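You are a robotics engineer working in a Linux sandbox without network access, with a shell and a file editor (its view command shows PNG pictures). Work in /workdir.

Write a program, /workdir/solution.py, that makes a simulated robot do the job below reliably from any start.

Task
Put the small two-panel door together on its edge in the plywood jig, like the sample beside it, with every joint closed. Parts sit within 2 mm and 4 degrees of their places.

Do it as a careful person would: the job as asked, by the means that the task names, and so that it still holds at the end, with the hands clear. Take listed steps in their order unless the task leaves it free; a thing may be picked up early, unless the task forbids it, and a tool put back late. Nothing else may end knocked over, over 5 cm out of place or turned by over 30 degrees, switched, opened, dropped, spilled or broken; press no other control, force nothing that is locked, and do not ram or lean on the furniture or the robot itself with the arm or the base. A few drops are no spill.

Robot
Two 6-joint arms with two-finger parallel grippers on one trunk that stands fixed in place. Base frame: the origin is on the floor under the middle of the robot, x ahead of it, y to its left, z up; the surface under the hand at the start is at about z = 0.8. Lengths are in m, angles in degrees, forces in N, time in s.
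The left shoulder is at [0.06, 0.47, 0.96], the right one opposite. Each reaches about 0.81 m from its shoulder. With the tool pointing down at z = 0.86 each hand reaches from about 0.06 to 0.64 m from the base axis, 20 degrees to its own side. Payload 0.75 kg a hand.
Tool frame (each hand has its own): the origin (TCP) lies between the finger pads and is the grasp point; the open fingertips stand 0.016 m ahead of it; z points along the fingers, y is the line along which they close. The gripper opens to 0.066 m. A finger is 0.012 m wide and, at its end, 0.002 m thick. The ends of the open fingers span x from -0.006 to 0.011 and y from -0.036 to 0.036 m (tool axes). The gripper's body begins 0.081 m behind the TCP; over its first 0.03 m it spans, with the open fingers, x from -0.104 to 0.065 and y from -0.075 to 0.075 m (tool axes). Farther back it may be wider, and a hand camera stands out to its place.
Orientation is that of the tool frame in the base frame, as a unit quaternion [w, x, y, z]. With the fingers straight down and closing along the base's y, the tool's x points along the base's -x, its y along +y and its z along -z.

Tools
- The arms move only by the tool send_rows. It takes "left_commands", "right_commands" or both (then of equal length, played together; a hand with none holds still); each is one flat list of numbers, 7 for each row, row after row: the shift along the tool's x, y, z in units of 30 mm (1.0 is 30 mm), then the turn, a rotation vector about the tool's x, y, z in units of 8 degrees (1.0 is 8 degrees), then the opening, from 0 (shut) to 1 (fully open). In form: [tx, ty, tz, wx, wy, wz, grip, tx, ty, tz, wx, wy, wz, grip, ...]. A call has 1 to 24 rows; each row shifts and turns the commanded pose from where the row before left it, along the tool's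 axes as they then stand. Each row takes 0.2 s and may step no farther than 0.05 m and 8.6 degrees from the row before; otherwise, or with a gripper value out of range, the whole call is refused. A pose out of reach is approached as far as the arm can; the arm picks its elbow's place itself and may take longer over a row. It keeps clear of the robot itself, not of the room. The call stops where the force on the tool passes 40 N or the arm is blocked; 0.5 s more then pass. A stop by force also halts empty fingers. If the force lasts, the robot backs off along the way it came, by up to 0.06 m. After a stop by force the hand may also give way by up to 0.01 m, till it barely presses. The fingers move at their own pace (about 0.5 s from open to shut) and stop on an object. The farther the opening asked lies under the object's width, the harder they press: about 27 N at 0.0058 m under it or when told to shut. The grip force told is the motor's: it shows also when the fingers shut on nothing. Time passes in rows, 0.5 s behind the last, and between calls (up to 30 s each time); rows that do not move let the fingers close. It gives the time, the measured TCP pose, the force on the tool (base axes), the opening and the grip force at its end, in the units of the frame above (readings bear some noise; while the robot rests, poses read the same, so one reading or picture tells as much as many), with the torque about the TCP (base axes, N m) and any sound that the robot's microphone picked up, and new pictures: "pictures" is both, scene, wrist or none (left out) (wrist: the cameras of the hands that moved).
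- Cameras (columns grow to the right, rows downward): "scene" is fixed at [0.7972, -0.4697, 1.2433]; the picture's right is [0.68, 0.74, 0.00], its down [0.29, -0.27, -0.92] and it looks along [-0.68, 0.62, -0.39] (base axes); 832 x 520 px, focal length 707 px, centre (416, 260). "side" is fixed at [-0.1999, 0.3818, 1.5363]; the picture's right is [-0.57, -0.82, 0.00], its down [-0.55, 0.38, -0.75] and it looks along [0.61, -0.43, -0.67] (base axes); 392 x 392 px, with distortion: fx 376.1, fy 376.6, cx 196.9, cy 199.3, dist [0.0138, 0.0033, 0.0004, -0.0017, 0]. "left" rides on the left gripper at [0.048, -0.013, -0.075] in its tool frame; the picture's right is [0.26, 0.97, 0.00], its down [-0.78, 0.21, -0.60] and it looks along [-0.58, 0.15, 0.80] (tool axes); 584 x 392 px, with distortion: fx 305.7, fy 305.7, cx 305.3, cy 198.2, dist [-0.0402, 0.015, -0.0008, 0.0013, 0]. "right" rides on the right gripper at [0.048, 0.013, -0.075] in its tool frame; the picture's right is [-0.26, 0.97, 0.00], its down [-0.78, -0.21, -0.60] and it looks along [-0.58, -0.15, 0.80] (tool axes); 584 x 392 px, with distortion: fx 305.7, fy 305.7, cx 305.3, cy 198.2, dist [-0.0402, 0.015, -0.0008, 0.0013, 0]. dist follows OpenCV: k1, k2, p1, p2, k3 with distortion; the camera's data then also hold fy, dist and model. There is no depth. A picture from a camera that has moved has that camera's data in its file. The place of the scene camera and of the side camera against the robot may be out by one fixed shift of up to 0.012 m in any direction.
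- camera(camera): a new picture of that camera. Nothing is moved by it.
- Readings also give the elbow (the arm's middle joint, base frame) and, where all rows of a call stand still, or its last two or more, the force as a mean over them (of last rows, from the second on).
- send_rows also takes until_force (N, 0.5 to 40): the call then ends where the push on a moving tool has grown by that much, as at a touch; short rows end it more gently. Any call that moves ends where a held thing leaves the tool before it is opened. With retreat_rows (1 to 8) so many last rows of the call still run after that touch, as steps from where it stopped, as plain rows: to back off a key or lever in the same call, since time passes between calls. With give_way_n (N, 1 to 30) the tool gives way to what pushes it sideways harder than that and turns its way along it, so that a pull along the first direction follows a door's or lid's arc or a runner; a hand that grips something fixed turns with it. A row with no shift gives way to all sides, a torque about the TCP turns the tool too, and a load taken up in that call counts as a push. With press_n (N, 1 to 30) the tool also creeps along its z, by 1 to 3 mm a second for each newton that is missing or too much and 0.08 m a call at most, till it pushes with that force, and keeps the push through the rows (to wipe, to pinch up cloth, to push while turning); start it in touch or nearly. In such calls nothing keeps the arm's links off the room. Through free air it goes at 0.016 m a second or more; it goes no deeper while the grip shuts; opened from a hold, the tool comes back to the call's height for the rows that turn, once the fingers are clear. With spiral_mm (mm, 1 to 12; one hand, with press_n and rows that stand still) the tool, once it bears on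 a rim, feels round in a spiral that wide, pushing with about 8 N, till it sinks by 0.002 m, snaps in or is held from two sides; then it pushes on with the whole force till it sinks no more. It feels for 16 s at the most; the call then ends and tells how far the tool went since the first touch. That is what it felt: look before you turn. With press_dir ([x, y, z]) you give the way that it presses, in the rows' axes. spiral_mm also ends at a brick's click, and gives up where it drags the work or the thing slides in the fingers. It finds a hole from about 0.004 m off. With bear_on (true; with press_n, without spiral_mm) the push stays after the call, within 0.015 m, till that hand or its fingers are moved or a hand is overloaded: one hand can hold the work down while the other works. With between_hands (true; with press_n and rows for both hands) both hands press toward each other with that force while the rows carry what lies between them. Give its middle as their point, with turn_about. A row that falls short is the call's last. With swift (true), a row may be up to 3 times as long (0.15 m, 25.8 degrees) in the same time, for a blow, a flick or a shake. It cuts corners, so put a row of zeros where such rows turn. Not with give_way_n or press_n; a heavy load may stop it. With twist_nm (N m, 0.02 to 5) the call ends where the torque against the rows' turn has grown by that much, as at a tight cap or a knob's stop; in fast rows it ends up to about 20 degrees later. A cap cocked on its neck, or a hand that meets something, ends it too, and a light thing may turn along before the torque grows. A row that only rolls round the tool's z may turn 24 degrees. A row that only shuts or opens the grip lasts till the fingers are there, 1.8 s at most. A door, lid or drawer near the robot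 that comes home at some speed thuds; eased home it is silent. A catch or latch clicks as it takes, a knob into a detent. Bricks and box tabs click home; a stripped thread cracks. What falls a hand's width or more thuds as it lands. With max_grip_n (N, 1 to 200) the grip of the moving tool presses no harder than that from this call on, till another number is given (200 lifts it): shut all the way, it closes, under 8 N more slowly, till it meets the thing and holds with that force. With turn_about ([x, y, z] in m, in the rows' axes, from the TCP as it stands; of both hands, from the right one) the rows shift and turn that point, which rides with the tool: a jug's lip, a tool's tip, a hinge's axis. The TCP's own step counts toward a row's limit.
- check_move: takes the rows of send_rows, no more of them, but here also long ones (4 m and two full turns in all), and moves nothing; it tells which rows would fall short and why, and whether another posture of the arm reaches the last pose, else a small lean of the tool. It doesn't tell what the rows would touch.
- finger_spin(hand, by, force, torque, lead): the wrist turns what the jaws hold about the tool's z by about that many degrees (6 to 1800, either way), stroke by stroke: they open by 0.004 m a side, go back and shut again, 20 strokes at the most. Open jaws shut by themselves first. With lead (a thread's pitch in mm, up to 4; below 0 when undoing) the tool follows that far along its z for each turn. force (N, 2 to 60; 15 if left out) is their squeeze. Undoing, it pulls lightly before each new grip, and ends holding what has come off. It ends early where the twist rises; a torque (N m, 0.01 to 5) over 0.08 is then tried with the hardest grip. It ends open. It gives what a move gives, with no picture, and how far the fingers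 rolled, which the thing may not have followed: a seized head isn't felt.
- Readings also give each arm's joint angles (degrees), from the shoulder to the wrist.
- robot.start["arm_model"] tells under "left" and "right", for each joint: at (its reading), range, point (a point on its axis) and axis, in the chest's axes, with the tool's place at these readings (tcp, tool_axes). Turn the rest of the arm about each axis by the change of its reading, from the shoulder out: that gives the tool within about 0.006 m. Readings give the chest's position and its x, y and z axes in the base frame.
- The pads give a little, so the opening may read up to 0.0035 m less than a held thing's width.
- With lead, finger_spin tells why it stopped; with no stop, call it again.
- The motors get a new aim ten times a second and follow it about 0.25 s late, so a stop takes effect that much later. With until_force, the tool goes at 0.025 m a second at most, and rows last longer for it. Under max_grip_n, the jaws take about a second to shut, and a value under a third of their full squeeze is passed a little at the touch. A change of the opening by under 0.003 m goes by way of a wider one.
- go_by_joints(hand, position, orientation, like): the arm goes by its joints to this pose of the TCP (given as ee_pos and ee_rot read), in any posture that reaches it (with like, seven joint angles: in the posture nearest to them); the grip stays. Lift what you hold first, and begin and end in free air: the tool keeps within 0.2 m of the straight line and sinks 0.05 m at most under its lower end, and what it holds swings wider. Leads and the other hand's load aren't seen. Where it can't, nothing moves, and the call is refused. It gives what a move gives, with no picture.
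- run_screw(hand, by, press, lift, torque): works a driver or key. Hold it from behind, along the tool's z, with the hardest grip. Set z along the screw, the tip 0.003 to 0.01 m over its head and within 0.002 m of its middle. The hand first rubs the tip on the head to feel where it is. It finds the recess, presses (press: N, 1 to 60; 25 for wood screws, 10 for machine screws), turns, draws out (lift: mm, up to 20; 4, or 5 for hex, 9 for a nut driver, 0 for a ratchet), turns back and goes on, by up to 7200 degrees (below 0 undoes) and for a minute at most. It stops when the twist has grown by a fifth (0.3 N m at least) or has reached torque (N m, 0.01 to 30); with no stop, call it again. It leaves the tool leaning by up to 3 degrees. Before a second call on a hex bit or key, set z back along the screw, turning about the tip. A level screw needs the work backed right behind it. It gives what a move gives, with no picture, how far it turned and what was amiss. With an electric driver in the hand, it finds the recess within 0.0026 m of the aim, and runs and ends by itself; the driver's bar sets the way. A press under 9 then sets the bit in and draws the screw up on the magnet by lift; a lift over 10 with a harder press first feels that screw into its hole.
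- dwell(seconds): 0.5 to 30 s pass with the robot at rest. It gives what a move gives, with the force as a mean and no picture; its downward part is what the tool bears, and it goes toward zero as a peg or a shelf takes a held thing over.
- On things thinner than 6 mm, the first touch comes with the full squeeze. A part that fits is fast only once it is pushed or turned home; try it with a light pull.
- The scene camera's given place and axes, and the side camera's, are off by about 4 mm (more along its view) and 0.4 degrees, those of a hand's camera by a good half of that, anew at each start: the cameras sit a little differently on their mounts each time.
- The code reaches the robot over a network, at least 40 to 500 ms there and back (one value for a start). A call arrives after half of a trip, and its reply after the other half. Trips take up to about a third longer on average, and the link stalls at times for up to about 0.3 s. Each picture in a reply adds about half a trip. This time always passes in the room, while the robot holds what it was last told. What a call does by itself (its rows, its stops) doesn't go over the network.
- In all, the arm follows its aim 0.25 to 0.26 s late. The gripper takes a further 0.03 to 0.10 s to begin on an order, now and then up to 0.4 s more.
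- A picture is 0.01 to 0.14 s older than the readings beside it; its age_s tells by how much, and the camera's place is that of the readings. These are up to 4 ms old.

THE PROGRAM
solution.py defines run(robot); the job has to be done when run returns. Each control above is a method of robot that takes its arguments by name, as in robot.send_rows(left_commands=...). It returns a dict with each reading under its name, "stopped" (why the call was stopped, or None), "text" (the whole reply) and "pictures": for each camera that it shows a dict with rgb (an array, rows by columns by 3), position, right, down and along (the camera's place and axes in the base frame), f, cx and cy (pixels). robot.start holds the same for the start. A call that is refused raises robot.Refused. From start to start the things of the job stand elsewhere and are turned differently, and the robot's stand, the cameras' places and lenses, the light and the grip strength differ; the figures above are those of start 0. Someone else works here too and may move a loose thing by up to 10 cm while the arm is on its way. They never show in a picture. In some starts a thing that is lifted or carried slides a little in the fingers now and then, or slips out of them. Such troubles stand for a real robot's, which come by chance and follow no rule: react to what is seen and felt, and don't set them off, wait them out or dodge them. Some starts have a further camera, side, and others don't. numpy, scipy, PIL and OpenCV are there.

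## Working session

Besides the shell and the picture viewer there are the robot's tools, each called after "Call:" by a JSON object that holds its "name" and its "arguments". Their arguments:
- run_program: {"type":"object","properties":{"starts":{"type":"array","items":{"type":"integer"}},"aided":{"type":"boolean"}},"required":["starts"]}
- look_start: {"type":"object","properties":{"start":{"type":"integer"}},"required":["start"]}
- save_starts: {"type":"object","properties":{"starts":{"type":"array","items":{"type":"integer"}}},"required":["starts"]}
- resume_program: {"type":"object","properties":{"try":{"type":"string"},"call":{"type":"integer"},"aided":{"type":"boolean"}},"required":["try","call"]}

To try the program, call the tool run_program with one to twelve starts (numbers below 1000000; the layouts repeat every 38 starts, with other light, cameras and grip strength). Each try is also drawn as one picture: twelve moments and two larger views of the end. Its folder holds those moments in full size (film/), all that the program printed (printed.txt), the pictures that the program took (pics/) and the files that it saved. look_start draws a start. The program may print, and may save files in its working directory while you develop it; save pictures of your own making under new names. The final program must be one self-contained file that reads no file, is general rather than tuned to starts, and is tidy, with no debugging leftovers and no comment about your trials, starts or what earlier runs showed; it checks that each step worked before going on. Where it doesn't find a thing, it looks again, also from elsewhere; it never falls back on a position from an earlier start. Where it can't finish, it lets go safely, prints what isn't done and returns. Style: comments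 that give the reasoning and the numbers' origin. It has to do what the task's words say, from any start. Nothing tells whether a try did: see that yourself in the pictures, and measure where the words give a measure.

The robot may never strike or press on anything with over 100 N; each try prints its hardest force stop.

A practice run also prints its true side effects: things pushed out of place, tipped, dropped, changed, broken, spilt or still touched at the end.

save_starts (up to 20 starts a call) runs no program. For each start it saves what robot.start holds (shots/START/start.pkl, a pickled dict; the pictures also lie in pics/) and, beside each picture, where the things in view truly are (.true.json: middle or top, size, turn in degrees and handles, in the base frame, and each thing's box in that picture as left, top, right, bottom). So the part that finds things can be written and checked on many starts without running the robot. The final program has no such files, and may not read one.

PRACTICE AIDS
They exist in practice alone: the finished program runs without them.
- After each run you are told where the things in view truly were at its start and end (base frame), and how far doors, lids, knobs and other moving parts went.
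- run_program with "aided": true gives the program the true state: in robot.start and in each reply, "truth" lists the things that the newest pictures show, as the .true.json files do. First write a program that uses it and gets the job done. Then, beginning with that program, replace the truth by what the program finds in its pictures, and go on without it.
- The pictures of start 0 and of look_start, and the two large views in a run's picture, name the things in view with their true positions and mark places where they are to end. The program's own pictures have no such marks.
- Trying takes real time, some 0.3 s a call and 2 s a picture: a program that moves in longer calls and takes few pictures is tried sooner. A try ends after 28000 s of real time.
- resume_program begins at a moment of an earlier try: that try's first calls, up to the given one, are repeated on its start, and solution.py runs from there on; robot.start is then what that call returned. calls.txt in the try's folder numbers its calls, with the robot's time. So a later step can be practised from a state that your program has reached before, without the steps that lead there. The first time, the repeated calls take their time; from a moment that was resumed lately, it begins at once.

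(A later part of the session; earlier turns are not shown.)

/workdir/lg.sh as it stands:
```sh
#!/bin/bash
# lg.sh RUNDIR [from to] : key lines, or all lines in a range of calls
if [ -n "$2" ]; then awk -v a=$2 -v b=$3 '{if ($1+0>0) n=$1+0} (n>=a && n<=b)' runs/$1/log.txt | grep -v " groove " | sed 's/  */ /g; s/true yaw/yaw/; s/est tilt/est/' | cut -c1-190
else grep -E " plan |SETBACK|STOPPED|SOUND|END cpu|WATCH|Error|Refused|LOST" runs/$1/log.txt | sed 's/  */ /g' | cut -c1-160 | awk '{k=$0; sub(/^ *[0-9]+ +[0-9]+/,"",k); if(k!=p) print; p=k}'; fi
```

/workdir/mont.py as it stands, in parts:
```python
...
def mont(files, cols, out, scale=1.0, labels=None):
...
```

Call:
{"name": "run_program", "arguments": {"starts": [99,104,107,109,72,73,74,75,77,78,79,80], "aided": true}}

```text
start 99: the program ran to its end; ended at 793 s after 252 calls; force stops 0; side effects: none; picture: runs/023_start99/film.png
truly, at the start (base frame, m): door stile middle [0.402, 0.06, 0.817], turned -90.0 degrees; end rail middle [0.518, -0.2, 0.809], turned 26.0 degrees; end rail middle [0.391, -0.338, 0.809], turned 38.0 degrees; cross rail middle [0.407, -0.292, 0.817], turned 52.0 degrees; raised panel middle [0.332, 0.27, 0.861], turned -90.0 degrees; raised panel middle [0.388, 0.27, 0.861], turned -90.0 degrees; door stile middle [0.326, 0.024, 0.817], turned -94.0 degrees; sample door middle [0.495, 0.32, 0.897], turned -90.0 degrees
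truly, at the end (base frame, m): door stile middle [0.45, 0.02, 0.829], turned -90.0 degrees; end rail middle [0.45, 0.133, 0.897], turned -90.0 degrees; end rail middle [0.451, -0.092, 0.897], turned 90.0 degrees; cross rail middle [0.45, 0.02, 0.897], turned -90.0 degrees; raised panel middle [0.45, -0.035, 0.896], turned 90.0 degrees; raised panel middle [0.45, 0.076, 0.896], turned 90.0 degrees; door stile middle [0.451, 0.02, 0.964], turned 90.0 degrees; sample door middle [0.495, 0.32, 0.897], turned -90.0 degrees; new maple spindle middle [0.42, -0.805, 0.851], turned -90.0 degrees
Setback: the right arm was stopped (stopped in row 9 (right hand): the held thing left the tool; the commanded pose is now the measured one).
Setback: the panel did not come up as it should.
The door is together.

start 104: the program did not end by itself; ended at 1596 s after 386 calls; force stops 0; side effects: none; picture: runs/023_start104/film.png
truly, at the start (base frame, m): door stile middle [0.399, 0.039, 0.817], turned 93.0 degrees; end rail middle [0.532, -0.051, 0.809], turned 1.0 degrees; end rail middle [0.412, -0.255, 0.809], turned 78.0 degrees; cross rail middle [0.287, -0.282, 0.809], turned 95.0 degrees; raised panel middle [0.332, 0.32, 0.861], turned -90.0 degrees; raised panel middle [0.388, 0.32, 0.861], turned -90.0 degrees; door stile middle [0.338, 0.007, 0.817], turned -95.0 degrees; sample door middle [0.495, 0.37, 0.897], turned -90.0 degrees
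truly, at the end (base frame, m): door stile middle [0.45, 0.071, 0.829], turned -90.0 degrees; end rail middle [0.532, -0.051, 0.809], turned 1.0 degrees; end rail middle [0.45, -0.042, 0.897], turned 90.0 degrees; cross rail middle [0.45, 0.071, 0.897], turned 90.0 degrees; raised panel middle [0.332, 0.32, 0.861], turned -90.0 degrees; raised panel middle [0.388, 0.32, 0.861], turned -90.0 degrees; door stile middle [0.338, 0.007, 0.817], turned -95.0 degrees; sample door middle [0.495, 0.37, 0.897], turned -90.0 degrees; small pigeonhole drawer middle [0.79, -0.051, 0.857], turned -1.0 degrees; dyed maple slat middle [0.61, -0.445, 0.828], turned -89.0 degrees
Setback: the rail is not where it was.
Setback: the rail is not to be made out in the hand.
Setback: no left rail is to be found.
Setback: no left rail is to be found.
Setback: no left rail is to be found.
Setback: no left rail is to be found.
Setback: no left rail is to be found.
Setback: no left rail is to be found.
Setback: no left rail is to be found.
Setback: no left rail is to be found.
Setback: no left rail is to be found.

start 107: the program ran to its end; ended at 607 s after 215 calls; force stops 0; side effects: none; picture: runs/023_start107/film.png
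truly, at the start (base frame, m): door stile middle [0.383, 0.014, 0.817], turned -77.0 degrees; end rail middle [0.508, 0.07, 0.809], turned -176.0 degrees; end rail middle [0.392, -0.303, 0.809], turned 79.0 degrees; cross rail middle [0.466, -0.273, 0.816], turned -168.0 degrees; raised panel middle [0.332, 0.32, 0.861], turned -90.0 degrees; raised panel middle [0.388, 0.32, 0.861], turned -90.0 degrees; door stile middle [0.31, 0.0, 0.817], turned -92.0 degrees; sample door middle [0.495, 0.37, 0.897], turned -90.0 degrees
truly, at the end (base frame, m): door stile middle [0.45, 0.07, 0.829], turned -90.0 degrees; end rail middle [0.45, 0.182, 0.897], turned -90.0 degrees; end rail middle [0.451, -0.043, 0.897], turned 90.0 degrees; cross rail middle [0.45, 0.07, 0.897], turned 90.0 degrees; raised panel middle [0.45, 0.126, 0.896], turned 90.0 degrees; raised panel middle [0.451, 0.013, 0.896], turned 90.0 degrees; door stile middle [0.451, 0.07, 0.964], turned -90.0 degrees; sample door middle [0.495, 0.37, 0.897], turned -90.0 degrees; new maple spindle middle [0.42, -0.755, 0.851], turned -90.0 degrees
Setback: the rail is not where it was.
The door is together.

start 109: the program ran to its end; ended at 646 s after 215 calls; force stops 0; side effects: none; picture: runs/023_start109/film.png
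truly, at the start (base frame, m): door stile middle [0.349, 0.005, 0.817], turned -92.0 degrees; end rail middle [0.457, -0.336, 0.809], turned 117.0 degrees; end rail middle [0.467, -0.218, 0.809], turned 179.0 degrees; cross rail middle [0.276, -0.196, 0.817], turned -85.0 degrees; raised panel middle [0.282, 0.22, 0.861], turned -90.0 degrees; raised panel middle [0.338, 0.22, 0.861], turned -90.0 degrees; door stile middle [0.275, -0.036, 0.817], turned -84.0 degrees; sample door middle [0.445, 0.27, 0.897], turned -90.0 degrees; paper-wrapped board middle [0.702, 0.062, 0.815], turned -90.0 degrees; small pigeonhole drawer middle [0.75, 0.09, 0.857], turned -178.0 degrees
truly, at the end (base frame, m): door stile middle [0.4, -0.029, 0.829], turned -90.0 degrees; end rail middle [0.4, 0.083, 0.897], turned -90.0 degrees; end rail middle [0.4, -0.142, 0.897], turned 90.0 degrees; cross rail middle [0.4, -0.029, 0.897], turned 90.0 degrees; raised panel middle [0.4, 0.027, 0.896], turned -90.0 degrees; raised panel middle [0.4, -0.085, 0.896], turned 90.0 degrees; door stile middle [0.4, -0.029, 0.964], turned -90.0 degrees; sample door middle [0.445, 0.27, 0.897], turned -90.0 degrees; dyed maple slat middle [0.565, -0.545, 0.828], turned -91.0 degrees
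The door is together.

start 72: the program ran to its end; ended at 631 s after 210 calls; force stops 0; side effects: none; picture: runs/023_start72/film.png
truly, at the start (base frame, m): door stile middle [0.333, -0.029, 0.817], turned -94.0 degrees; end rail middle [0.362, -0.206, 0.809], turned -89.0 degrees; end rail middle [0.301, -0.324, 0.809], turned -96.0 degrees; cross rail middle [0.432, -0.334, 0.809], turned -74.0 degrees; raised panel middle [0.282, 0.22, 0.861], turned -90.0 degrees; raised panel middle [0.338, 0.22, 0.861], turned -90.0 degrees; door stile middle [0.234, -0.091, 0.817], turned -89.0 degrees; sample door middle [0.445, 0.27, 0.897], turned -90.0 degrees; paper-wrapped board middle [0.702, 0.062, 0.815], turned -90.0 degrees; small pigeonhole drawer middle [0.75, 0.09, 0.857], turned -178.0 degrees
truly, at the end (base frame, m): door stile middle [0.4, -0.029, 0.829], turned 90.0 degrees; end rail middle [0.401, -0.142, 0.897], turned 90.0 degrees; end rail middle [0.4, 0.083, 0.897], turned -90.0 degrees; cross rail middle [0.401, -0.029, 0.897], turned -90.0 degrees; raised panel middle [0.4, 0.027, 0.896], turned -90.0 degrees; raised panel middle [0.401, -0.085, 0.896], turned -90.0 degrees; door stile middle [0.401, -0.029, 0.964], turned 90.0 degrees; sample door middle [0.445, 0.27, 0.897], turned -90.0 degrees; dyed maple slat middle [0.559, -0.545, 0.828], turned -90.0 degrees
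Setback: the right arm was stopped (stopped in row 9 (right hand): the held thing left the tool; the commanded pose is now the measured one).
The door is together.

start 73: the program ran to its end; ended at 496 s after 177 calls; force stops 0; side effects: none; picture: runs/023_start73/film.png
truly, at the start (base frame, m): door stile middle [0.344, 0.032, 0.817], turned -94.0 degrees; end rail middle [0.421, -0.167, 0.824], turned 111.0 degrees; end rail middle [0.325, -0.153, 0.809], turned 94.0 degrees; cross rail middle [0.272, -0.321, 0.809], turned -25.0 degrees; raised panel middle [0.282, 0.27, 0.861], turned -90.0 degrees; raised panel middle [0.338, 0.27, 0.861], turned -90.0 degrees; door stile middle [0.267, 0.009, 0.817], turned -105.0 degrees; sample door middle [0.445, 0.32, 0.897], turned -90.0 degrees; small pigeonhole drawer middle [0.74, -0.101, 0.857], turned -1.0 degrees
truly, at the end (base frame, m): door stile middle [0.4, 0.02, 0.829], turned -90.0 degrees; end rail middle [0.4, -0.092, 0.897], turned 90.0 degrees; end rail middle [0.399, 0.133, 0.897], turned -90.0 degrees; cross rail middle [0.4, 0.021, 0.897], turned -90.0 degrees; raised panel middle [0.4, 0.076, 0.896], turned -90.0 degrees; raised panel middle [0.4, -0.036, 0.896], turned 90.0 degrees; door stile middle [0.4, 0.02, 0.964], turned -90.0 degrees; sample door middle [0.445, 0.32, 0.897], turned -90.0 degrees; dyed maple slat middle [0.56, -0.495, 0.828], turned -89.0 degrees; new maple spindle middle [0.37, -0.805, 0.851], turned -90.0 degrees
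The door is together.

start 74: the program ran to its end; ended at 539 s after 195 calls; force stops 0; side effects: none; picture: runs/023_start74/film.png
truly, at the start (base frame, m): door stile middle [0.424, 0.006, 0.817], turned -81.0 degrees; end rail middle [0.432, -0.344, 0.809], turned 106.0 degrees; end rail middle [0.448, -0.212, 0.825], turned -149.0 degrees; cross rail middle [0.508, -0.168, 0.837], turned -13.0 degrees; raised panel middle [0.382, 0.22, 0.861], turned -90.0 degrees; raised panel middle [0.438, 0.22, 0.861], turned -90.0 degrees; door stile middle [0.345, -0.079, 0.817], turned -94.0 degrees; sample door middle [0.545, 0.27, 0.897], turned -90.0 degrees
truly, at the end (base frame, m): door stile middle [0.5, -0.029, 0.829], turned -90.0 degrees; end rail middle [0.501, -0.142, 0.897], turned 90.0 degrees; end rail middle [0.5, 0.083, 0.897], turned -90.0 degrees; cross rail middle [0.5, -0.029, 0.897], turned -90.0 degrees; raised panel middle [0.5, 0.027, 0.896], turned -90.0 degrees; raised panel middle [0.501, -0.085, 0.896], turned 90.0 degrees; door stile middle [0.5, -0.029, 0.964], turned -90.0 degrees; sample door middle [0.545, 0.27, 0.897], turned -90.0 degrees
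The door is together.

start 75: the program ran to its end; ended at 470 s after 176 calls; force stops 0; side effects: none; picture: runs/023_start75/film.png
truly, at the start (base frame, m): door stile middle [0.437, -0.139, 0.817], turned -82.0 degrees; end rail middle [0.448, -0.452, 0.809], turned -117.0 degrees; end rail middle [0.479, -0.327, 0.83], turned -148.0 degrees; cross rail middle [0.35, -0.377, 0.869], turned 37.0 degrees; raised panel middle [0.382, 0.12, 0.861], turned -90.0 degrees; raised panel middle [0.438, 0.12, 0.861], turned -90.0 degrees; door stile middle [0.361, -0.111, 0.817], turned -102.0 degrees; sample door middle [0.545, 0.17, 0.897], turned -90.0 degrees
truly, at the end (base frame, m): door stile middle [0.5, -0.13, 0.829], turned 90.0 degrees; end rail middle [0.5, -0.242, 0.897], turned 90.0 degrees; end rail middle [0.5, -0.017, 0.897], turned -90.0 degrees; cross rail middle [0.5, -0.129, 0.897], turned 90.0 degrees; raised panel middle [0.5, -0.185, 0.896], turned -90.0 degrees; raised panel middle [0.5, -0.073, 0.896], turned -90.0 degrees; door stile middle [0.5, -0.129, 0.964], turned -90.0 degrees
The door is together.

start 77: the program ran to its end; ended at 701 s after 253 calls; force stops 0; side effects: none; picture: runs/023_start77/film.png
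truly, at the start (base frame, m): door stile middle [0.383, -0.073, 0.817], turned -90.0 degrees; end rail middle [0.38, -0.434, 0.809], turned -51.0 degrees; end rail middle [0.471, -0.253, 0.809], turned 106.0 degrees; cross rail middle [0.379, -0.436, 0.827], turned -166.0 degrees; raised panel middle [0.332, 0.17, 0.861], turned -90.0 degrees; raised panel middle [0.388, 0.17, 0.861], turned -90.0 degrees; door stile middle [0.313, -0.05, 0.817], turned -93.0 degrees; sample door middle [0.495, 0.22, 0.897], turned -90.0 degrees
truly, at the end (base frame, m): door stile middle [0.45, -0.08, 0.829], turned 90.0 degrees; end rail middle [0.45, 0.032, 0.897], turned -90.0 degrees; end rail middle [0.45, -0.193, 0.897], turned 90.0 degrees; cross rail middle [0.45, -0.08, 0.897], turned -90.0 degrees; raised panel middle [0.45, -0.136, 0.896], turned -90.0 degrees; raised panel middle [0.45, -0.024, 0.896], turned -90.0 degrees; door stile middle [0.45, -0.08, 0.964], turned -90.0 degrees; sample door middle [0.495, 0.22, 0.897], turned -90.0 degrees
Setback: the right arm was stopped (stopped in row 9 (right hand): the held thing left the tool; the commanded pose is now the measured one).
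Setback: the left arm cannot go straight there.
The door is together.

start 78: the program ran to its end; ended at 480 s after 175 calls; force stops 0; side effects: none; picture: runs/023_start78/film.png
truly, at the start (base frame, m): door stile middle [0.334, -0.155, 0.817], turned -100.0 degrees; end rail middle [0.337, -0.506, 0.809], turned 84.0 degrees; end rail middle [0.434, -0.157, 0.837], turned 94.0 degrees; cross rail middle [0.351, -0.44, 0.809], turned 94.0 degrees; raised panel middle [0.282, 0.12, 0.861], turned -90.0 degrees; raised panel middle [0.338, 0.12, 0.861], turned -90.0 degrees; door stile middle [0.236, -0.174, 0.817], turned -91.0 degrees; sample door middle [0.445, 0.17, 0.897], turned -90.0 degrees; paper-wrapped board middle [0.702, -0.038, 0.815], turned -90.0 degrees; small pigeonhole drawer middle [0.75, -0.01, 0.857], turned -178.0 degrees
truly, at the end (base frame, m): door stile middle [0.4, -0.13, 0.829], turned -90.0 degrees; end rail middle [0.4, -0.242, 0.897], turned 90.0 degrees; end rail middle [0.4, -0.017, 0.897], turned -90.0 degrees; cross rail middle [0.4, -0.13, 0.897], turned 90.0 degrees; raised panel middle [0.4, -0.074, 0.896], turned -90.0 degrees; raised panel middle [0.4, -0.186, 0.896], turned -90.0 degrees; door stile middle [0.401, -0.13, 0.964], turned 90.0 degrees; dyed maple slat middle [0.559, -0.645, 0.828], turned -90.0 degrees
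The door is together.

start 79: the program ran to its end; ended at 552 s after 191 calls; force stops 0; side effects: none; picture: runs/023_start79/film.png
truly, at the start (base frame, m): door stile middle [0.321, -0.102, 0.817], turned -93.0 degrees; end rail middle [0.482, -0.307, 0.819], turned -163.0 degrees; end rail middle [0.242, -0.402, 0.809], turned 60.0 degrees; cross rail middle [0.424, -0.387, 0.809], turned 79.0 degrees; raised panel middle [0.282, 0.17, 0.861], turned -90.0 degrees; raised panel middle [0.338, 0.17, 0.861], turned -90.0 degrees; door stile middle [0.27, -0.042, 0.817], turned -95.0 degrees; sample door middle [0.445, 0.22, 0.897], turned -90.0 degrees; dyed maple slat middle [0.56, -0.595, 0.828], turned -89.0 degrees; paper-wrapped board middle [0.702, 0.012, 0.815], turned -90.0 degrees; small pigeonhole drawer middle [0.75, 0.04, 0.857], turned -178.0 degrees
truly, at the end (base frame, m): door stile middle [0.4, -0.079, 0.829], turned 90.0 degrees; end rail middle [0.4, 0.033, 0.897], turned -90.0 degrees; end rail middle [0.401, -0.192, 0.897], turned 90.0 degrees; cross rail middle [0.4, -0.079, 0.897], turned 90.0 degrees; raised panel middle [0.4, -0.135, 0.896], turned -90.0 degrees; raised panel middle [0.4, -0.023, 0.896], turned 90.0 degrees; door stile middle [0.4, -0.079, 0.964], turned -90.0 degrees; sample door middle [0.445, 0.22, 0.897], turned -90.0 degrees; dyed maple slat middle [0.56, -0.595, 0.828], turned -89.0 degrees
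The door is together.

start 80: the program ran to its end; ended at 563 s after 203 calls; force stops 0; side effects: none; picture: runs/023_start80/film.png
truly, at the start (base frame, m): door stile middle [0.316, -0.062, 0.817], turned 86.0 degrees; end rail middle [0.501, -0.333, 0.835], turned 90.0 degrees; end rail middle [0.358, -0.256, 0.809], turned -83.0 degrees; cross rail middle [0.251, -0.332, 0.809], turned 0.0 degrees; raised panel middle [0.282, 0.17, 0.861], turned -90.0 degrees; raised panel middle [0.338, 0.17, 0.861], turned -90.0 degrees; door stile middle [0.248, -0.091, 0.817], turned -83.0 degrees; sample door middle [0.445, 0.22, 0.897], turned -90.0 degrees
truly, at the end (base frame, m): door stile middle [0.4, -0.08, 0.829], turned -90.0 degrees; end rail middle [0.401, -0.192, 0.897], turned 90.0 degrees; end rail middle [0.4, 0.033, 0.897], turned -90.0 degrees; cross rail middle [0.4, -0.08, 0.897], turned -90.0 degrees; raised panel middle [0.401, -0.136, 0.896], turned -90.0 degrees; raised panel middle [0.4, -0.025, 0.896], turned 90.0 degrees; door stile middle [0.4, -0.08, 0.964], turned 90.0 degrees; sample door middle [0.445, 0.22, 0.897], turned -90.0 degrees; dyed maple slat middle [0.559, -0.595, 0.828], turned -90.0 degrees
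The door is together.
```

```bash
cd /workdir && ./lg.sh 023_start104 | head -40; ./lg.sh 023_start104 0 130 | head -150
```

```text
 27 114 plan bottom stile stile#33 3.61 left [] [stile#33] 
 44 165 plan right rail rail#35 1.44 right [] [] 
 48 186 track rail#35 0.63/0.61/0.68 LOST col 0.84 at [-316.11 41.52 17.29] rv [-88.51 6.56 -11.34] ERR [8.89 3.52 8.29] true yaw 78.0 tilt 90 est tilt 88.6
 48 186 SETBACK the rail is not where it was 
 64 249 track stile#34 0.62/0.63/0.62 LOST col 0.81 at [-62.88 112.8 17.57] rv [-179.75 7.51 0.12] ERR [0.12 0.8 0.57] true yaw -95.0 tilt 180 est tilt 179.9
 76 306 plan right rail rail#35 1.28 right [] [] 
 83 337 track rail#35 0.60/0.65/0.65 LOST col 0.97 at [-320.29 41.95 56.28] rv [-90.16 8.17 -10.41] ERR [0.71 5.95 4.28] true yaw 78.0 tilt 90 est tilt 90.4
 86 346 track stile#33 0.63/0.59/0.63 LOST col 0.93 at [ 0.29 -0.15 29.62] rv [0.51 0.1 0.33] ERR [0.29 0.85 0.62] true yaw -90.0 tilt 0 est tilt 0.5
 90 353 track stile#33 0.64/0.59/0.58 LOST col 0.98 at [ 0.25 -0.35 29.68] rv [ 0.35 -0.11 -0.16] ERR [ 0.25 0.65 -0.32] true yaw -90.0 tilt 1 est tilt 0.4
 93 359 plan cross rail rail#36 1.30 right [] [] 
112 412 track rail#36 0.51/0.50/0.49 LOST col 0.94 at [ 1.3 -1.16 121.26] rv [ 0.19 179.8 0.05] ERR [-2.7 -3.16 7.26] true yaw 89.0 tilt 179 est tilt 179.8
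119 425 track rail#36 0.48/0.46/0.57 LOST col 0.99 at [ 7.51 6.86 120.41] rv [ 2.91 -179.22 4.41] ERR [-1.49 0.86 4.41] true yaw 90.0 tilt 179 est tilt 177.1
121 429 track rail#36 0.45/0.46/0.53 LOST col 0.99 at [ 7.44 7.32 120.35] rv [ 4.95 -178.83 6.19] ERR [-1.56 1.32 3.35] true yaw 90.0 tilt 179 est tilt 175.9
121 429 SETBACK the rail is not to be made out in the hand 
128 450 track rail#36 0.62/0.60/0.60 LOST col 0.96 at [ 0.3 -0.11 136.71] rv [ 0.36 179.63 4.89] ERR [-1.7 -0.11 6.71] true yaw 88.0 tilt 178 est tilt 176.9
140 477 track rail#36 0.63/0.59/0.61 LOST col 0.97 at [ 0.57 -2.28 103.53] rv [ 0.14 -179.48 -4.22] ERR [-1.43 -0.28 6.53] true yaw 89.0 tilt 178 est tilt 177.3
145 487 track rail#36 0.69/0.69/0.66 LOST col 1.00 at [ 0.44 0.55 95.9 ] rv [ 0.13 -179.57 0.74] ERR [-1.56 0.55 -1.1 ] true yaw 89.0 tilt 179 est tilt 179.4
166 560 track stile#34 0.62/0.62/0.51 LOST col 0.85 at [-63. 112.65 17.55] rv [ -7.44 -179.77 -0.34] ERR [0. 0.65 0.55] true yaw -95.0 tilt 180 est tilt 179.8
178 620 SETBACK no left rail is to be found 
191 687 track stile#34 0.68/0.68/0.69 LOST col 0.94 at [-62.94 112.78 17.71] rv [ -7.68 -179.73 0.26] ERR [0.06 0.78 0.71] true yaw -95.0 tilt 180 est tilt 179.
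203 746 SETBACK no left rail is to be found 
342 1382 track rail#35 0.63/0.62/0.62 LOST col 0.97 at [-112.15 0.27 97.31] rv [179.82 -0.33 0.21] ERR [-0.15 0.27 0.31] true yaw 90.0 tilt 0 est tilt 179.8
355 1440 SETBACK no left rail is to be found 
WATCHDOG
 15 60 track panel#38 0.84/0.85/0.83 col 1.00 at [249.9 62.07 61.48] rv [0.2 0.2 0.1] ERR [-0.1 0.07 0.48] yaw -90.0 tilt 0 est 0.3
 15 60 track panel#39 0.89 col 1.00 at [250.32 118.41 60.9 ] rv [0.3 0.06 0.18] ERR [ 0.32 0.41 -0.1 ] yaw -90.0 tilt 0 est 0.3
 15 60 candidate stile 0.85 0.95 [397.28 38.01 817.57] -0.12 5.19583 False 
 15 60 candidate stile 0.78 0.91 [335.97 5.62 817.13] -0.47 14.662186 False 
 15 60 candidate rail 0.78 0.97 [ 410.23 -256.64 808.08] -1.49 35.394215 False 
 15 60 candidate rail 0.73 0.95 [ 284.56 -284.54 808.77] -0.60 10.07695 False 
 15 60 candidate rail 0.79 0.97 [530.44 -51.53 808.92] -0.41 -3.1568556 False 
 15 60 candidate rail 0.69 0.98 [530.05 -51.28 810.28] -0.59 -3.201723 False 
 15 60 candidate rail 0.79 0.97 [530.38 -51.32 808.89] -0.47 -3.1228662 False 
 27 114 stock [panel#38 panel#39 stile#33 stile#34 rail#35 rail#36] [rail#37] [] 
 panel#38 PANEL [0. 0.] at [249.79 62.14 61.51] rv [0.2 0.16 0.13] ERR [-0.21 0.14 0.51] yaw -90.0 tilt 0 est 0.3
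 panel#39 PANEL [0. 0.] at [250.16 118.42 60.88] rv [0.25 0.05 0.25] ERR [ 0.16 0.42 -0.12] yaw -90.0 tilt 0 est 0.3
 stile#33 STILE [8. 0.] at [-31.16 51.65 17.57] rv [ -0.07 -0.25 -176.77] ERR [-0.16 0.65 0.57] yaw 93.0 tilt 0 est 0.2
 stile#34 STILE [ 0. -8.] at [-62.84 112.69 16.95] rv [179.79 -7.37 0.15] ERR [ 0.16 0.69 -0.05] yaw -95.0 tilt 180 est 179.9
 rail#35 END_RAIL [ 2.05 -8. ] at [-325.2 38.61 7.99] rv [-89.36 8.04 -9.15] ERR [-0.2 0.61 -1.01] yaw 78.0 tilt 90 est 89.6
 rail#36 CROSS_RAIL? [8. 0.] at [-353.04 163.89 8.73] rv [ 5.07 -124.05 -124.62] ERR [-1.04 0.89 -0.27] yaw 95.0 tilt 90 est 89.7
 27 114 plan bottom stile stile#33 3.61 left [] [stile#33] 
 29 132 track stile#33 0.98 col 0.96 at [-30.83 51.7 17.75] rv [ 0.1 -0.19 -176.77] ERR [0.17 0.7 0.75] yaw 93.0 tilt 0 est 0.1
 32 138 grasp stile#33 left [0.02 0.76 0.64] [-0.01 0.13 -0.99] [[-10. 0. 11.]] 18.00 
 34 142 track stile#33 0.97 col 1.00 at [-31.56 51.86 63.97] rv [ -0.1 -1.25 -176.72] ERR [ 0.44 -0.14 0.97] yaw 93.0 tilt 1 est 0.8
 34 142 deliver left [bottom stile] [0.23 0.59] 
 37 152 track stile#33 0.99 col 1.00 at [ 0.85 0.61 60.43] rv [-0.12 -0.64 -0.14] ERR [-0.15 -0.39 1.43] yaw -90.0 tilt 0 est 0.6
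 37 152 see stile#33 [-0.87 1.05 29.54 -0.27 1.03 32.32] 0.43 
 39 157 peck stile#33 15.60 0.70 0.43 [3.8 3.84] -6.74 
 40 159 push stile#33 -5.00 [ 0.09 -0.11 0.74 0.77 -0.11 1.19] 0 
 41 160 track stile#33 0.95 col 1.00 at [-0.28 -0.45 30.61] rv [-0.05 -0.37 -0.04] ERR [-0.28 0.55 1.61] yaw -90.0 tilt 0 est 0.4
 41 160 see stile#33 [ 0.39 -0.16 0.3 0.55 -0.17 1.91] 0.48 
 44 165 track stile#33 0.98 col 1.00 at [ 0.08 -0.17 29.6 ] rv [ 0.15 -0.01 -0.02] ERR [0.08 0.83 0.6 ] yaw -90.0 tilt 0 est 0.2
 44 165 placed bottom stile stile#33 True at [ 0.08 -0.17 29.6 ] rv [ 0.15 -0.01 -0.02] ERR [0.08 0.83 0.6 ] yaw -90.0 tilt 0 est 0.2
 44 165 plan right rail rail#35 1.44 right [] [] 
 48 186 track rail#35 0.63/0.61/0.68 LOST col 0.84 at [-316.11 41.52 17.29] rv [-88.51 6.56 -11.34] ERR [8.89 3.52 8.29] yaw 78.0 tilt 90 est 88.6
 48 186 SETBACK the rail is not where it was 
 64 249 track panel#38 0.86/0.85/0.85 col 0.98 at [250.29 62.45 61.58] rv [-0.08 0.09 0.24] ERR [0.29 0.45 0.58] yaw -90.0 tilt 0 est 0.1
 64 249 track panel#39 0.91 col 0.98 at [250.43 118.56 61.02] rv [ 0.15 -0. 0.21] ERR [0.43 0.56 0.02] yaw -90.0 tilt 0 est 0.2
 64 249 track stile#33 0.76/0.76/0.78 col 0.93 at [ 0.29 -0.28 29.71] rv [0.28 0.03 0.02] ERR [0.29 0.72 0.71] yaw -90.0 tilt 0 est 0.3
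 64 249 track stile#34 0.62/0.63/0.62 LOST col 0.81 at [-62.88 112.8 17.57] rv [-179.75 7.51 0.12] ERR [0.12 0.8 0.57] yaw -95.0 tilt 180 est 179.9
 64 249 track rail#35 0.70/0.60/0.58 col 0.93 at [-326.05 38.14 9. ] rv [-89.76 8.67 -9.44] ERR [-1.05 0.14 -0. ] yaw 78.0 tilt 90 est 90.0
 64 249 track rail#36 0.76/0.75/0.74 col 0.94 at [-352.93 163.32 8.83] rv [ 5.59 -124.2 -124.69] ERR [-0.93 0.32 -0.17] yaw 95.0 tilt 90 est 89.8
 64 249 candidate stile 0.60 0.81 [335.84 3.11 817.45] -0.19 14.261482 False 
 64 249 candidate rail 0.71 0.96 [530.36 -51.55 809.35] -0.16 -3.3132732 False 
 64 249 candidate stile 0.59 0.81 [336.03 5.38 817.47] -0.18 14.29761 False 
 64 249 candidate stile 0.58 0.81 [335.95 2.67 817.44] -0.34 13.796041 False 
 64 249 candidate rail 0.73 0.96 [530.48 -51.69 809.34] -0.23 -3.3744946 False 
 76 306 candidate stile 0.71 0.87 [335.88 5.52 817.62] -0.09 14.3720455 False 
 76 306 candidate rail 0.72 0.96 [530.62 -51.95 809.43] 0.19 -3.807366 False 
 76 306 candidate rail 0.69 0.96 [530.46 -52.4 809.44] 0.13 -3.5918727 False 
 76 306 stock [panel#38 panel#39 stile#33 rail#35 rail#36 stile#34] [rail#37] [bottom stile] 
 panel#38 PANEL [0. 0.] at [250.25 62.37 61.68] rv [-0.08 0.11 0.24] ERR [0.25 0.37 0.68] yaw -90.0 tilt 0 est 0.1
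 panel#39 PANEL [0. 0.] at [250.39 118.45 61.11] rv [ 0.13 -0. 0.15] ERR [0.39 0.45 0.11] yaw -90.0 tilt 0 est 0.1
 stile#33 STILE [8. 0.] at [ 0.32 -0.17 29.65] rv [ 0.32 0.02 -0.02] ERR [0.32 0.83 0.65] yaw -90.0 tilt 0 est 0.3
 rail#35 END_RAIL [ 3.77 -8. ] at [-325.87 38.31 9.01] rv [-89.76 8.67 -9.46] ERR [-0.87 0.31 0.01] yaw 78.0 tilt 90 est 90.0
 rail#36 CROSS_RAIL? [8. 2.1] at [-352.78 163.42 8.89] rv [ 5.62 -124.14 -124.72] ERR [-0.78 0.42 -0.11] yaw 95.0 tilt 90 est 89.7
 stile#34 STILE [ 0. -8.] at [-62.97 112.84 17.62] rv [ -7.49 -179.79 -0.58] ERR [0.03 0.84 0.62] yaw -95.0 tilt 180 est 179.6
 76 306 plan right rail rail#35 1.28 right [] [] 
 78 327 track rail#35 0.63/0.72/0.73 col 0.92 at [-321.33 43.97 11.81] rv [-89.9 7. -12.33] ERR [3.67 5.97 2.81] yaw 78.0 tilt 90 est 89.9
 81 333 grasp rail#35 right [-0.24 1.25 1.39] [-0.59 0.18 -0.79] [[ 0. -3. 0.]] 35.00 
 83 337 track rail#35 0.60/0.65/0.65 LOST col 0.97 at [-320.29 41.95 56.28] rv [-90.16 8.17 -10.41] ERR [0.71 5.95 4.28] yaw 78.0 tilt 90 est 90.4
 83 337 deliver right [left rail right rail] [ inf inf inf 0.37] 
 86 346 track stile#33 0.63/0.59/0.63 LOST col 0.93 at [ 0.29 -0.15 29.62] rv [0.51 0.1 0.33] ERR [0.29 0.85 0.62] yaw -90.0 tilt 0 est 0.5
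 86 346 track rail#35 0.77/0.75/0.90 col 1.00 at [-111.65 -3.66 130.75] rv [-179.7 -2.06 -1.47] ERR [-1.65 1.34 0.75] yaw 90.0 tilt 0 est 179.0
 86 346 see rail#35 [ 3.34 1.67 33.62 2.93 1.66 33.91] 0.43 
 88 350 peck rail#35 19.00 0.70 0.24 [3.58 3.55] -9.67 
 89 352 push rail#35 -5.00 [2.33 0.55 1.11 2.25 0.55 1.04] 0 
 90 353 track stile#33 0.64/0.59/0.58 LOST col 0.98 at [ 0.25 -0.35 29.68] rv [ 0.35 -0.11 -0.16] ERR [ 0.25 0.65 -0.32] yaw -90.0 tilt 1 est 0.4
 90 353 track rail#35 0.98 col 1.00 at [-111.13 -1.64 98.36] rv [-178.04 -1.16 1.25] ERR [-1.13 0.36 0.36] yaw 90.0 tilt 2 est 177.9
 90 353 see rail#35 [-0.75 0.08 1.53 -0.99 0.07 1.28] 0.44 
 93 359 track rail#35 0.88 col 1.00 at [-112.64 0.3 97.4 ] rv [-179.94 -0.38 -1.42] ERR [-0.64 0.3 0.4 ] yaw 91.0 tilt 0 est 179.1
 93 359 placed right rail rail#35 True at [-112.64 0.3 97.4 ] rv [-179.94 -0.38 -1.42] ERR [-0.64 0.3 0.4 ] yaw 91.0 tilt 0 est 179.1
 93 359 plan cross rail rail#36 1.30 right [] [] 
 95 369 track rail#36 0.96 col 1.00 at [-352.17 164.46 8.08] rv [ 5.81 -125.07 -125.16] ERR [-0.17 1.46 -0.92] yaw 95.0 tilt 90 est 90.0
 97 374 grasp rail#36 right [ 1.35 -0.21 1.25] [-0.5 -0.03 -0.87] [[ 0. 3. -20.]] 34.00 
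 99 377 track rail#36 0.91 col 1.00 at [-353.33 164.11 53.88] rv [ 4.88 -125.67 -124.34] ERR [-0.33 1.11 -1.12] yaw 95.0 tilt 90 est 90.6
101 385 track rail#36 0.88 col 1.00 at [-155.73 89.25 143.68] rv [ 76.25 -11.77 -3.28] ERR [-0.73 2.25 0.68] yaw -100.0 tilt 76 est 77.1
101 385 deliver right [cross rail] [ inf inf 0.61 inf] 
104 394 track stile#33 0.75/0.75/0.75 col 1.00 at [ 0.32 -0.1 29.6 ] rv [ 0.32 -0.28 -0.06] ERR [ 0.32 -0.1 0.6 ] yaw -90.0 tilt 0 est 0.4
104 394 track rail#36 0.71/0.67/0.64 col 0.97 at [ 1.31 1.19 133.12] rv [ 0.08 179.43 2.12] ERR [-2.69 -1.81 7.12] yaw 89.0 tilt 180 est 178.5
104 394 see rail#36 [-2.92 1.67 36.23 -2.92 1.67 36.05] 0.48 
108 402 peck rail#36 19.00 1.20 0.91 [5.56 5.42] -0.99 
110 406 track stile#33 0.59/0.86 col 1.00 at [ 0.28 0.79 29.77] rv [-0.24 -0.38 -0.04] ERR [ 0.28 0.79 -0.23] yaw -90.0 tilt 2 est 0.4
110 406 track rail#36 0.73/0.63/0.64 col 0.91 at [ 1.12 -1.93 121.57] rv [ 0.58 179.85 -0.95] ERR [-2.88 -3.93 7.57] yaw 89.0 tilt 179 est 179.4
110 406 see rail#36 [ 3.5 1. 24.6 3.4 1. 24.56] 0.51 
111 411 observer 2.43 6 [124.61 127.99 276.88] 
112 412 track stile#33 0.88 col 1.00 at [ 0.24 0.87 29.79] rv [-0.5 -0.32 -0.06] ERR [ 0.24 0.87 -0.21] yaw -90.0 tilt 2 est 0.6
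112 412 track rail#36 0.51/0.50/0.49 LOST col 0.94 at [ 1.3 -1.16 121.26] rv [ 0.19 179.8 0.05] ERR [-2.7 -3.16 7.26] yaw 89.0 tilt 179 est 179.8
112 412 see rail#36 [ 3.62 0.53 24.78 3.5 0.53 24.76] 1.58 
117 422 peck rail#36 19.00 inf 1.53 [7.5 7.48] 7.36 
119 425 track stile#33 0.92 col 1.00 at [ 0.28 0.1 29.72] rv [-0.23 -0.33 -0.11] ERR [0.28 0.1 0.72] yaw -90.0 tilt 0 est 0.4
119 425 track rail#36 0.48/0.46/0.57 LOST col 0.99 at [ 7.51 6.86 120.41] rv [ 2.91 -179.22 4.41] ERR [-1.49 0.86 4.41] yaw 90.0 tilt 179 est 177.1
119 425 see rail#36 [-3.66 6.45 23.38 -3.05 6.46 23.62] 0.35 
120 428 observer 2.44 13 [ 94.28 83.79 263.11] 
121 429 track stile#33 0.89 col 1.00 at [ 0.29 -0.17 29.72] rv [-0.25 -0.36 -0.11] ERR [ 0.29 -0.17 0.72] yaw -90.0 tilt 0 est 0.4
121 429 track rail#36 0.45/0.46/0.53 LOST col 0.99 at [ 7.44 7.32 120.35] rv [ 4.95 -178.83 6.19] ERR [-1.56 1.32 3.35] yaw 90.0 tilt 179 est 175.9
121 429 see rail#36 [-4.02 6.27 23.71 -3.41 6.28 23.94] 1.58 
121 429 SETBACK the rail is not to be made out in the hand 
122 432 deliver right [cross rail] [ inf inf 0.67 inf] 
125 441 track stile#33 0.85 col 1.00 at [ 0.3 -0.3 29.72] rv [-0.3 -0.42 -0.09] ERR [ 0.3 -0.3 0.72] yaw -90.0 tilt 0 est 0.5
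125 441 track rail#36 0.72/0.69/0.66 col 0.97 at [ 0.61 0.07 136.74] rv [ -0.81 179.26 5.9 ] ERR [-1.39 0.07 6.74] yaw 88.0 tilt 178 est 176.2
125 441 see rail#36 [-5. 1.08 39.99 -4.82 1.08 39.79] 0.56 
127 449 observer 2.53 9 [132.9 149.46 231.83] 
128 450 track stile#33 0.90 col 1.00 at [ 0.33 -0.43 29.72] rv [-0.36 -0.35 -0.16] ERR [ 0.33 -0.43 0.72] yaw -90.0 tilt 0 est 0.5
128 450 track rail#36 0.62/0.60/0.60 LOST col 0.96 at [ 0.3 -0.11 136.71] rv [ 0.36 179.63 4.89] ERR [-1.7 -0.11 6.71] yaw 88.0 tilt 178 est 176.9
128 450 see rail#36 [-4.08 0.36 39.86 -4.11 0.36 39.77] 0.30 
```

View /workdir/runs/023_start104/film.png

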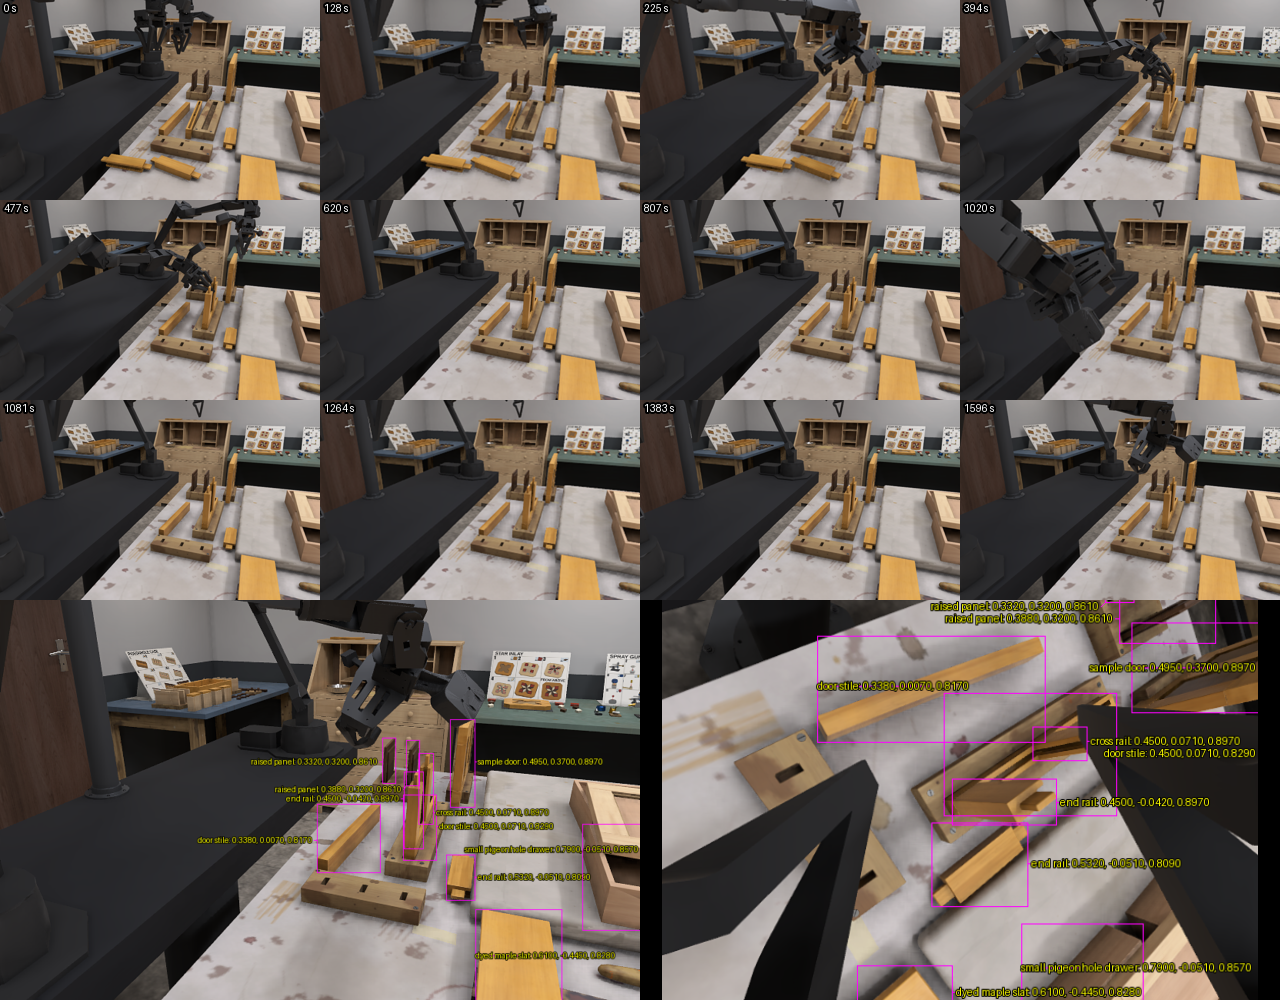

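```bash
cd /workdir && ls runs/023_start104/ov | tr '\n' ' '; cat mont.py; python mont.py v/a.png runs/023_start104/ov/048_right.jpg runs/023_start104/ov/048_scene.jpg runs/023_start104/ov/104_right.jpg runs/023_start104/ov/104_scene.jpg 2>&1 | tail -2
```

```text
029_left.jpg 029_scene.jpg 034_left.jpg 034_scene.jpg 037_left.jpg 037_scene.jpg 041_left.jpg 041_scene.jpg 044_left.jpg 044_scene.jpg 048_right.jpg 048_scene.jpg 078_right.jpg 078_scene.jpg 083_right.jpg 083_scene.jpg 086_right.jpg 086_scene.jpg 090_right.jpg 090_scene.jpg 093_right.jpg 093_scene.jpg 095_right.jpg 095_scene.jpg 099_right.jpg 099_scene.jpg 101_right.jpg 101_scene.jpg 104_right.jpg 104_scene.jpg 110_right.jpg 110_scene.jpg 112_left.jpg 112_right.jpg 112_scene.jpg 119_left.jpg 119_right.jpg 119_scene.jpg 121_left.jpg 121_right.jpg 121_scene.jpg 125_right.jpg 125_scene.jpg 128_left.jpg 128_right.jpg 128_scene.jpg 140_left.jpg 140_right.jpg 140_scene.jpg 142_left.jpg 142_right.jpg 142_scene.jpg 145_left.jpg 145_right.jpg 145_scene.jpg 148_left.jpg 148_right.jpg 148_scene.jpg import sys, cv2, numpy as np
def mont(files, cols, out, scale=1.0, labels=None):
    ims=[cv2.imread(f) if isinstance(f,str) else f for f in files]
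    h=max(i.shape[0] for i in ims); w=max(i.shape[1] for i in ims)
    rows=(len(ims)+cols-1)//cols
    M=np.zeros((rows*h,cols*w,3),np.uint8)
    for k,i in enumerate(ims):
        M[(k//cols)*h:(k//cols)*h+i.shape[0],(k%cols)*w:(k%cols)*w+i.shape[1]]=i
        if labels: cv2.putText(M,str(labels[k]),((k%cols)*w+5,(k//cols)*h+22),0,0.7,(0,255,0),2)
    if scale!=1: M=cv2.resize(M,None,fx=scale,fy=scale,interpolation=cv2.INTER_AREA if scale<1 else cv2.INTER_CUBIC)
    cv2.imwrite(out,M)
```

```bash
cd /workdir && python -c "
from mont import mont
d='runs/023_start104/ov/'
mont([d+f for f in ['048_right.jpg','078_right.jpg','104_right.jpg','110_right.jpg']],2,'v/a.png',0.75)"; cat dev/rp.py; cat dev/dev.py
```

```text
"""Records of runs: replies with their pictures; a robot that replays them."""
import pickle,glob,cv2,os
def records(run):
    f=open(f'/workdir/runs/{run}/rec.pkl','rb'); out=[]
    try:
        for _ in range(100000): out.append(pickle.load(f))
    except (EOFError,pickle.UnpicklingError): pass
    files={c:sorted(glob.glob(f'/workdir/runs/{run}/pics/*_{c}.png'),key=lambda f:int(os.path.basename(f).split('_')[0])) for c in('left','right','scene','side')}
    for _,_,o in out:
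        for c,p in o['pictures'].items(): p['file']=files[c].pop(0) if files[c] else None
    return out
def loaded(o): return dict(o,pictures={c:dict(p,rgb=cv2.imread(p['file'])[...,::-1].copy()) for c,p in o['pictures'].items()})
def pic(run,n,cam): return records(run)[n][2]['pictures'][cam]['file']
class End(BaseException): pass
class Replay:
    Refused=RuntimeError
    def __init__(s,run,upto=10**9): s.rec=records(run); s.start=loaded(s.rec[0][2]); s.n=0; s.upto=upto; s.off=0
    def __getattr__(s,name):
        def f(**kw):
            s.n+=1
            if s.n>=len(s.rec) or s.n>s.upto: raise End
            nm,k,o=s.rec[s.n]
            if k!=kw and not s.off:
                import numpy as np
                if nm!=name or k.keys()!=kw.keys() or any(len(k[a])!=len(kw[a]) or np.abs(np.subtract(k[a],kw[a])).max()>1e-3 for a in k if 'comm' in a): s.off=s.n; print('diverged at',s.n)
            return loaded(o)
        return f
"""Development helpers: recording, truth, drawing."""
import pickle, numpy as np, cv2, sys, time
np.set_printoptions(linewidth=220,suppress=True,precision=2)
sys.path.insert(0,'/workdir')
from mont import mont
import lib
from lib import *
U=np.array([1e3,1e3,1e3,57.3,57.3,57.3])
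def log(*a): print(*a,file=open('log.txt','a'))
import os, threading
def watchdog(seconds):
    def stop(): log('WATCHDOG'); os._exit(3)
    t=threading.Timer(seconds,stop); t.daemon=True; t.start()
class Rec:
    def __init__(s,robot,limit=600): watchdog(limit); s.robot=robot; s.start=robot.start; s.calls=[]; s.Refused=robot.Refused; s.truth=robot.start.get('truth')
    def __getattr__(s,name):
        def f(**kw):
            o=getattr(s.robot,name)(**kw); s.calls.append((name,kw,o)); s.last=o
            if o.get('truth'): s.truth=o['truth']
            return o
        return f
    def save(s): pickle.dump((s.start,s.calls),open('rec.pkl','wb'))
KIND={'door stile':STILE,'end rail':END_RAIL,'cross rail':CROSS_RAIL,'raised panel':PANEL,'sample door':SAMPLE}
def tpose(t): return pose(rot(t['yaw']*DEG*EZ)@rot(t['tilt']*DEG*EX),t['centre'])
def truth_things(bl,truth):
    x,y,_=[t for t in truth if t['name']=='sample door'][0]['centre']; R=rot(90*DEG*EZ); flat=np.array([2*MM,2*MM,0,0,0,.5*DEG])
    fx=[Thing(bl,'jig',JIG,pose(R,[x-.045,y-.3,.8]),flat*0),Thing(bl,'prack',PANEL_RACK,pose(R,[x-.135,y-.05,.8]),flat),Thing(bl,'rrack',RAIL_RACK,pose(p=[x-.09,y-.535,.8]),flat),Thing(bl,'sample',SAMPLE,pose(R,[x,y,.8]),flat)]
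    parts=[Thing(bl,t['name'],KIND[t['name']],tpose(t),spread(1,1)) for t in truth if t['name'] in KIND and t['name']!='sample door']
    return fx,parts
def draw(view,rgb,things,scale=2,solids=None,hidden=True):
    im=rgb[...,::-1].copy()
    if hidden: im[view.hidden,0]=np.minimum(im[view.hidden,0],200)+40
    im=cv2.resize(im,None,fx=scale,fy=scale,interpolation=cv2.INTER_CUBIC); solids=solids or [t.solid for t in things]
    for t in things:
        for p in view.outline(t.shape,t.T,solids,4)[2]: dot(im,p,scale)
    return im
def dot(im,p,scale,c=(0,255,0),r=6): cv2.circle(im,tuple(np.round(((p+.5)*scale-.5)*8).astype(int)),r,c,-1,cv2.LINE_AA,3)
def seeded(robot,cls=None,views=5):
    """cell with things from the truth, arms calibrated"""
    c=(cls or Cell)(robot); c.fixtures,c.parts=truth_things(c.belief,robot.start['truth']); j=c.fixtures[0].T[:3,3]
    c.furniture.append((np.array([box((102,600),(-231,415),(0,31)),box((120,200),(-785,-245),(0,34)),box((235,600),2000,(0,150))]),pose(p=j)))
    for n in('scene','left','right'):
        v=c.view(n,robot.start['pictures'][n]); log(n,c.match(v.camera,[(v,t) for t in c.fixtures],.65))
    for a in c.arms: c.park(a)
    for a in c.arms:
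        seen=[a.q]
        for k in range(views):
            Q=c.viewpoints(a,j+[0,0.05*(1 if a.side=='left' else -1),0.03],0.22,0.35,0.049)
            q=Q[np.argmax(np.linalg.norm(Q[:,None]-np.array(seen),axis=-1).min(1))]; seen.append(q)
            c.travel(a,q,margin=0.045); v=c.look(a)
            log(a.side,len(Q),q/DEG,'err',(a.q-q)/DEG,'bias',a.bias/DEG)
            for p in c.parts: c.track(p,v,spread(0,0))
        c.park(a)
    return c
def tr(robot,thing):
    ts=[t for t in robot.truth if t['name']==thing.name]
    if not ts: return None
    t=min(ts,key=lambda t:np.linalg.norm(t['centre']-thing.T[:3,3])); return t['centre'],t['yaw'],t['tilt'],t['foot_top_z']
def est(thing):
    T=thing.T; return T[:3,3].round(4).tolist(),round(np.degrees(np.arctan2(T[1,0],T[0,0])),1),round(np.degrees(np.arccos(T[2,2])),1)
```

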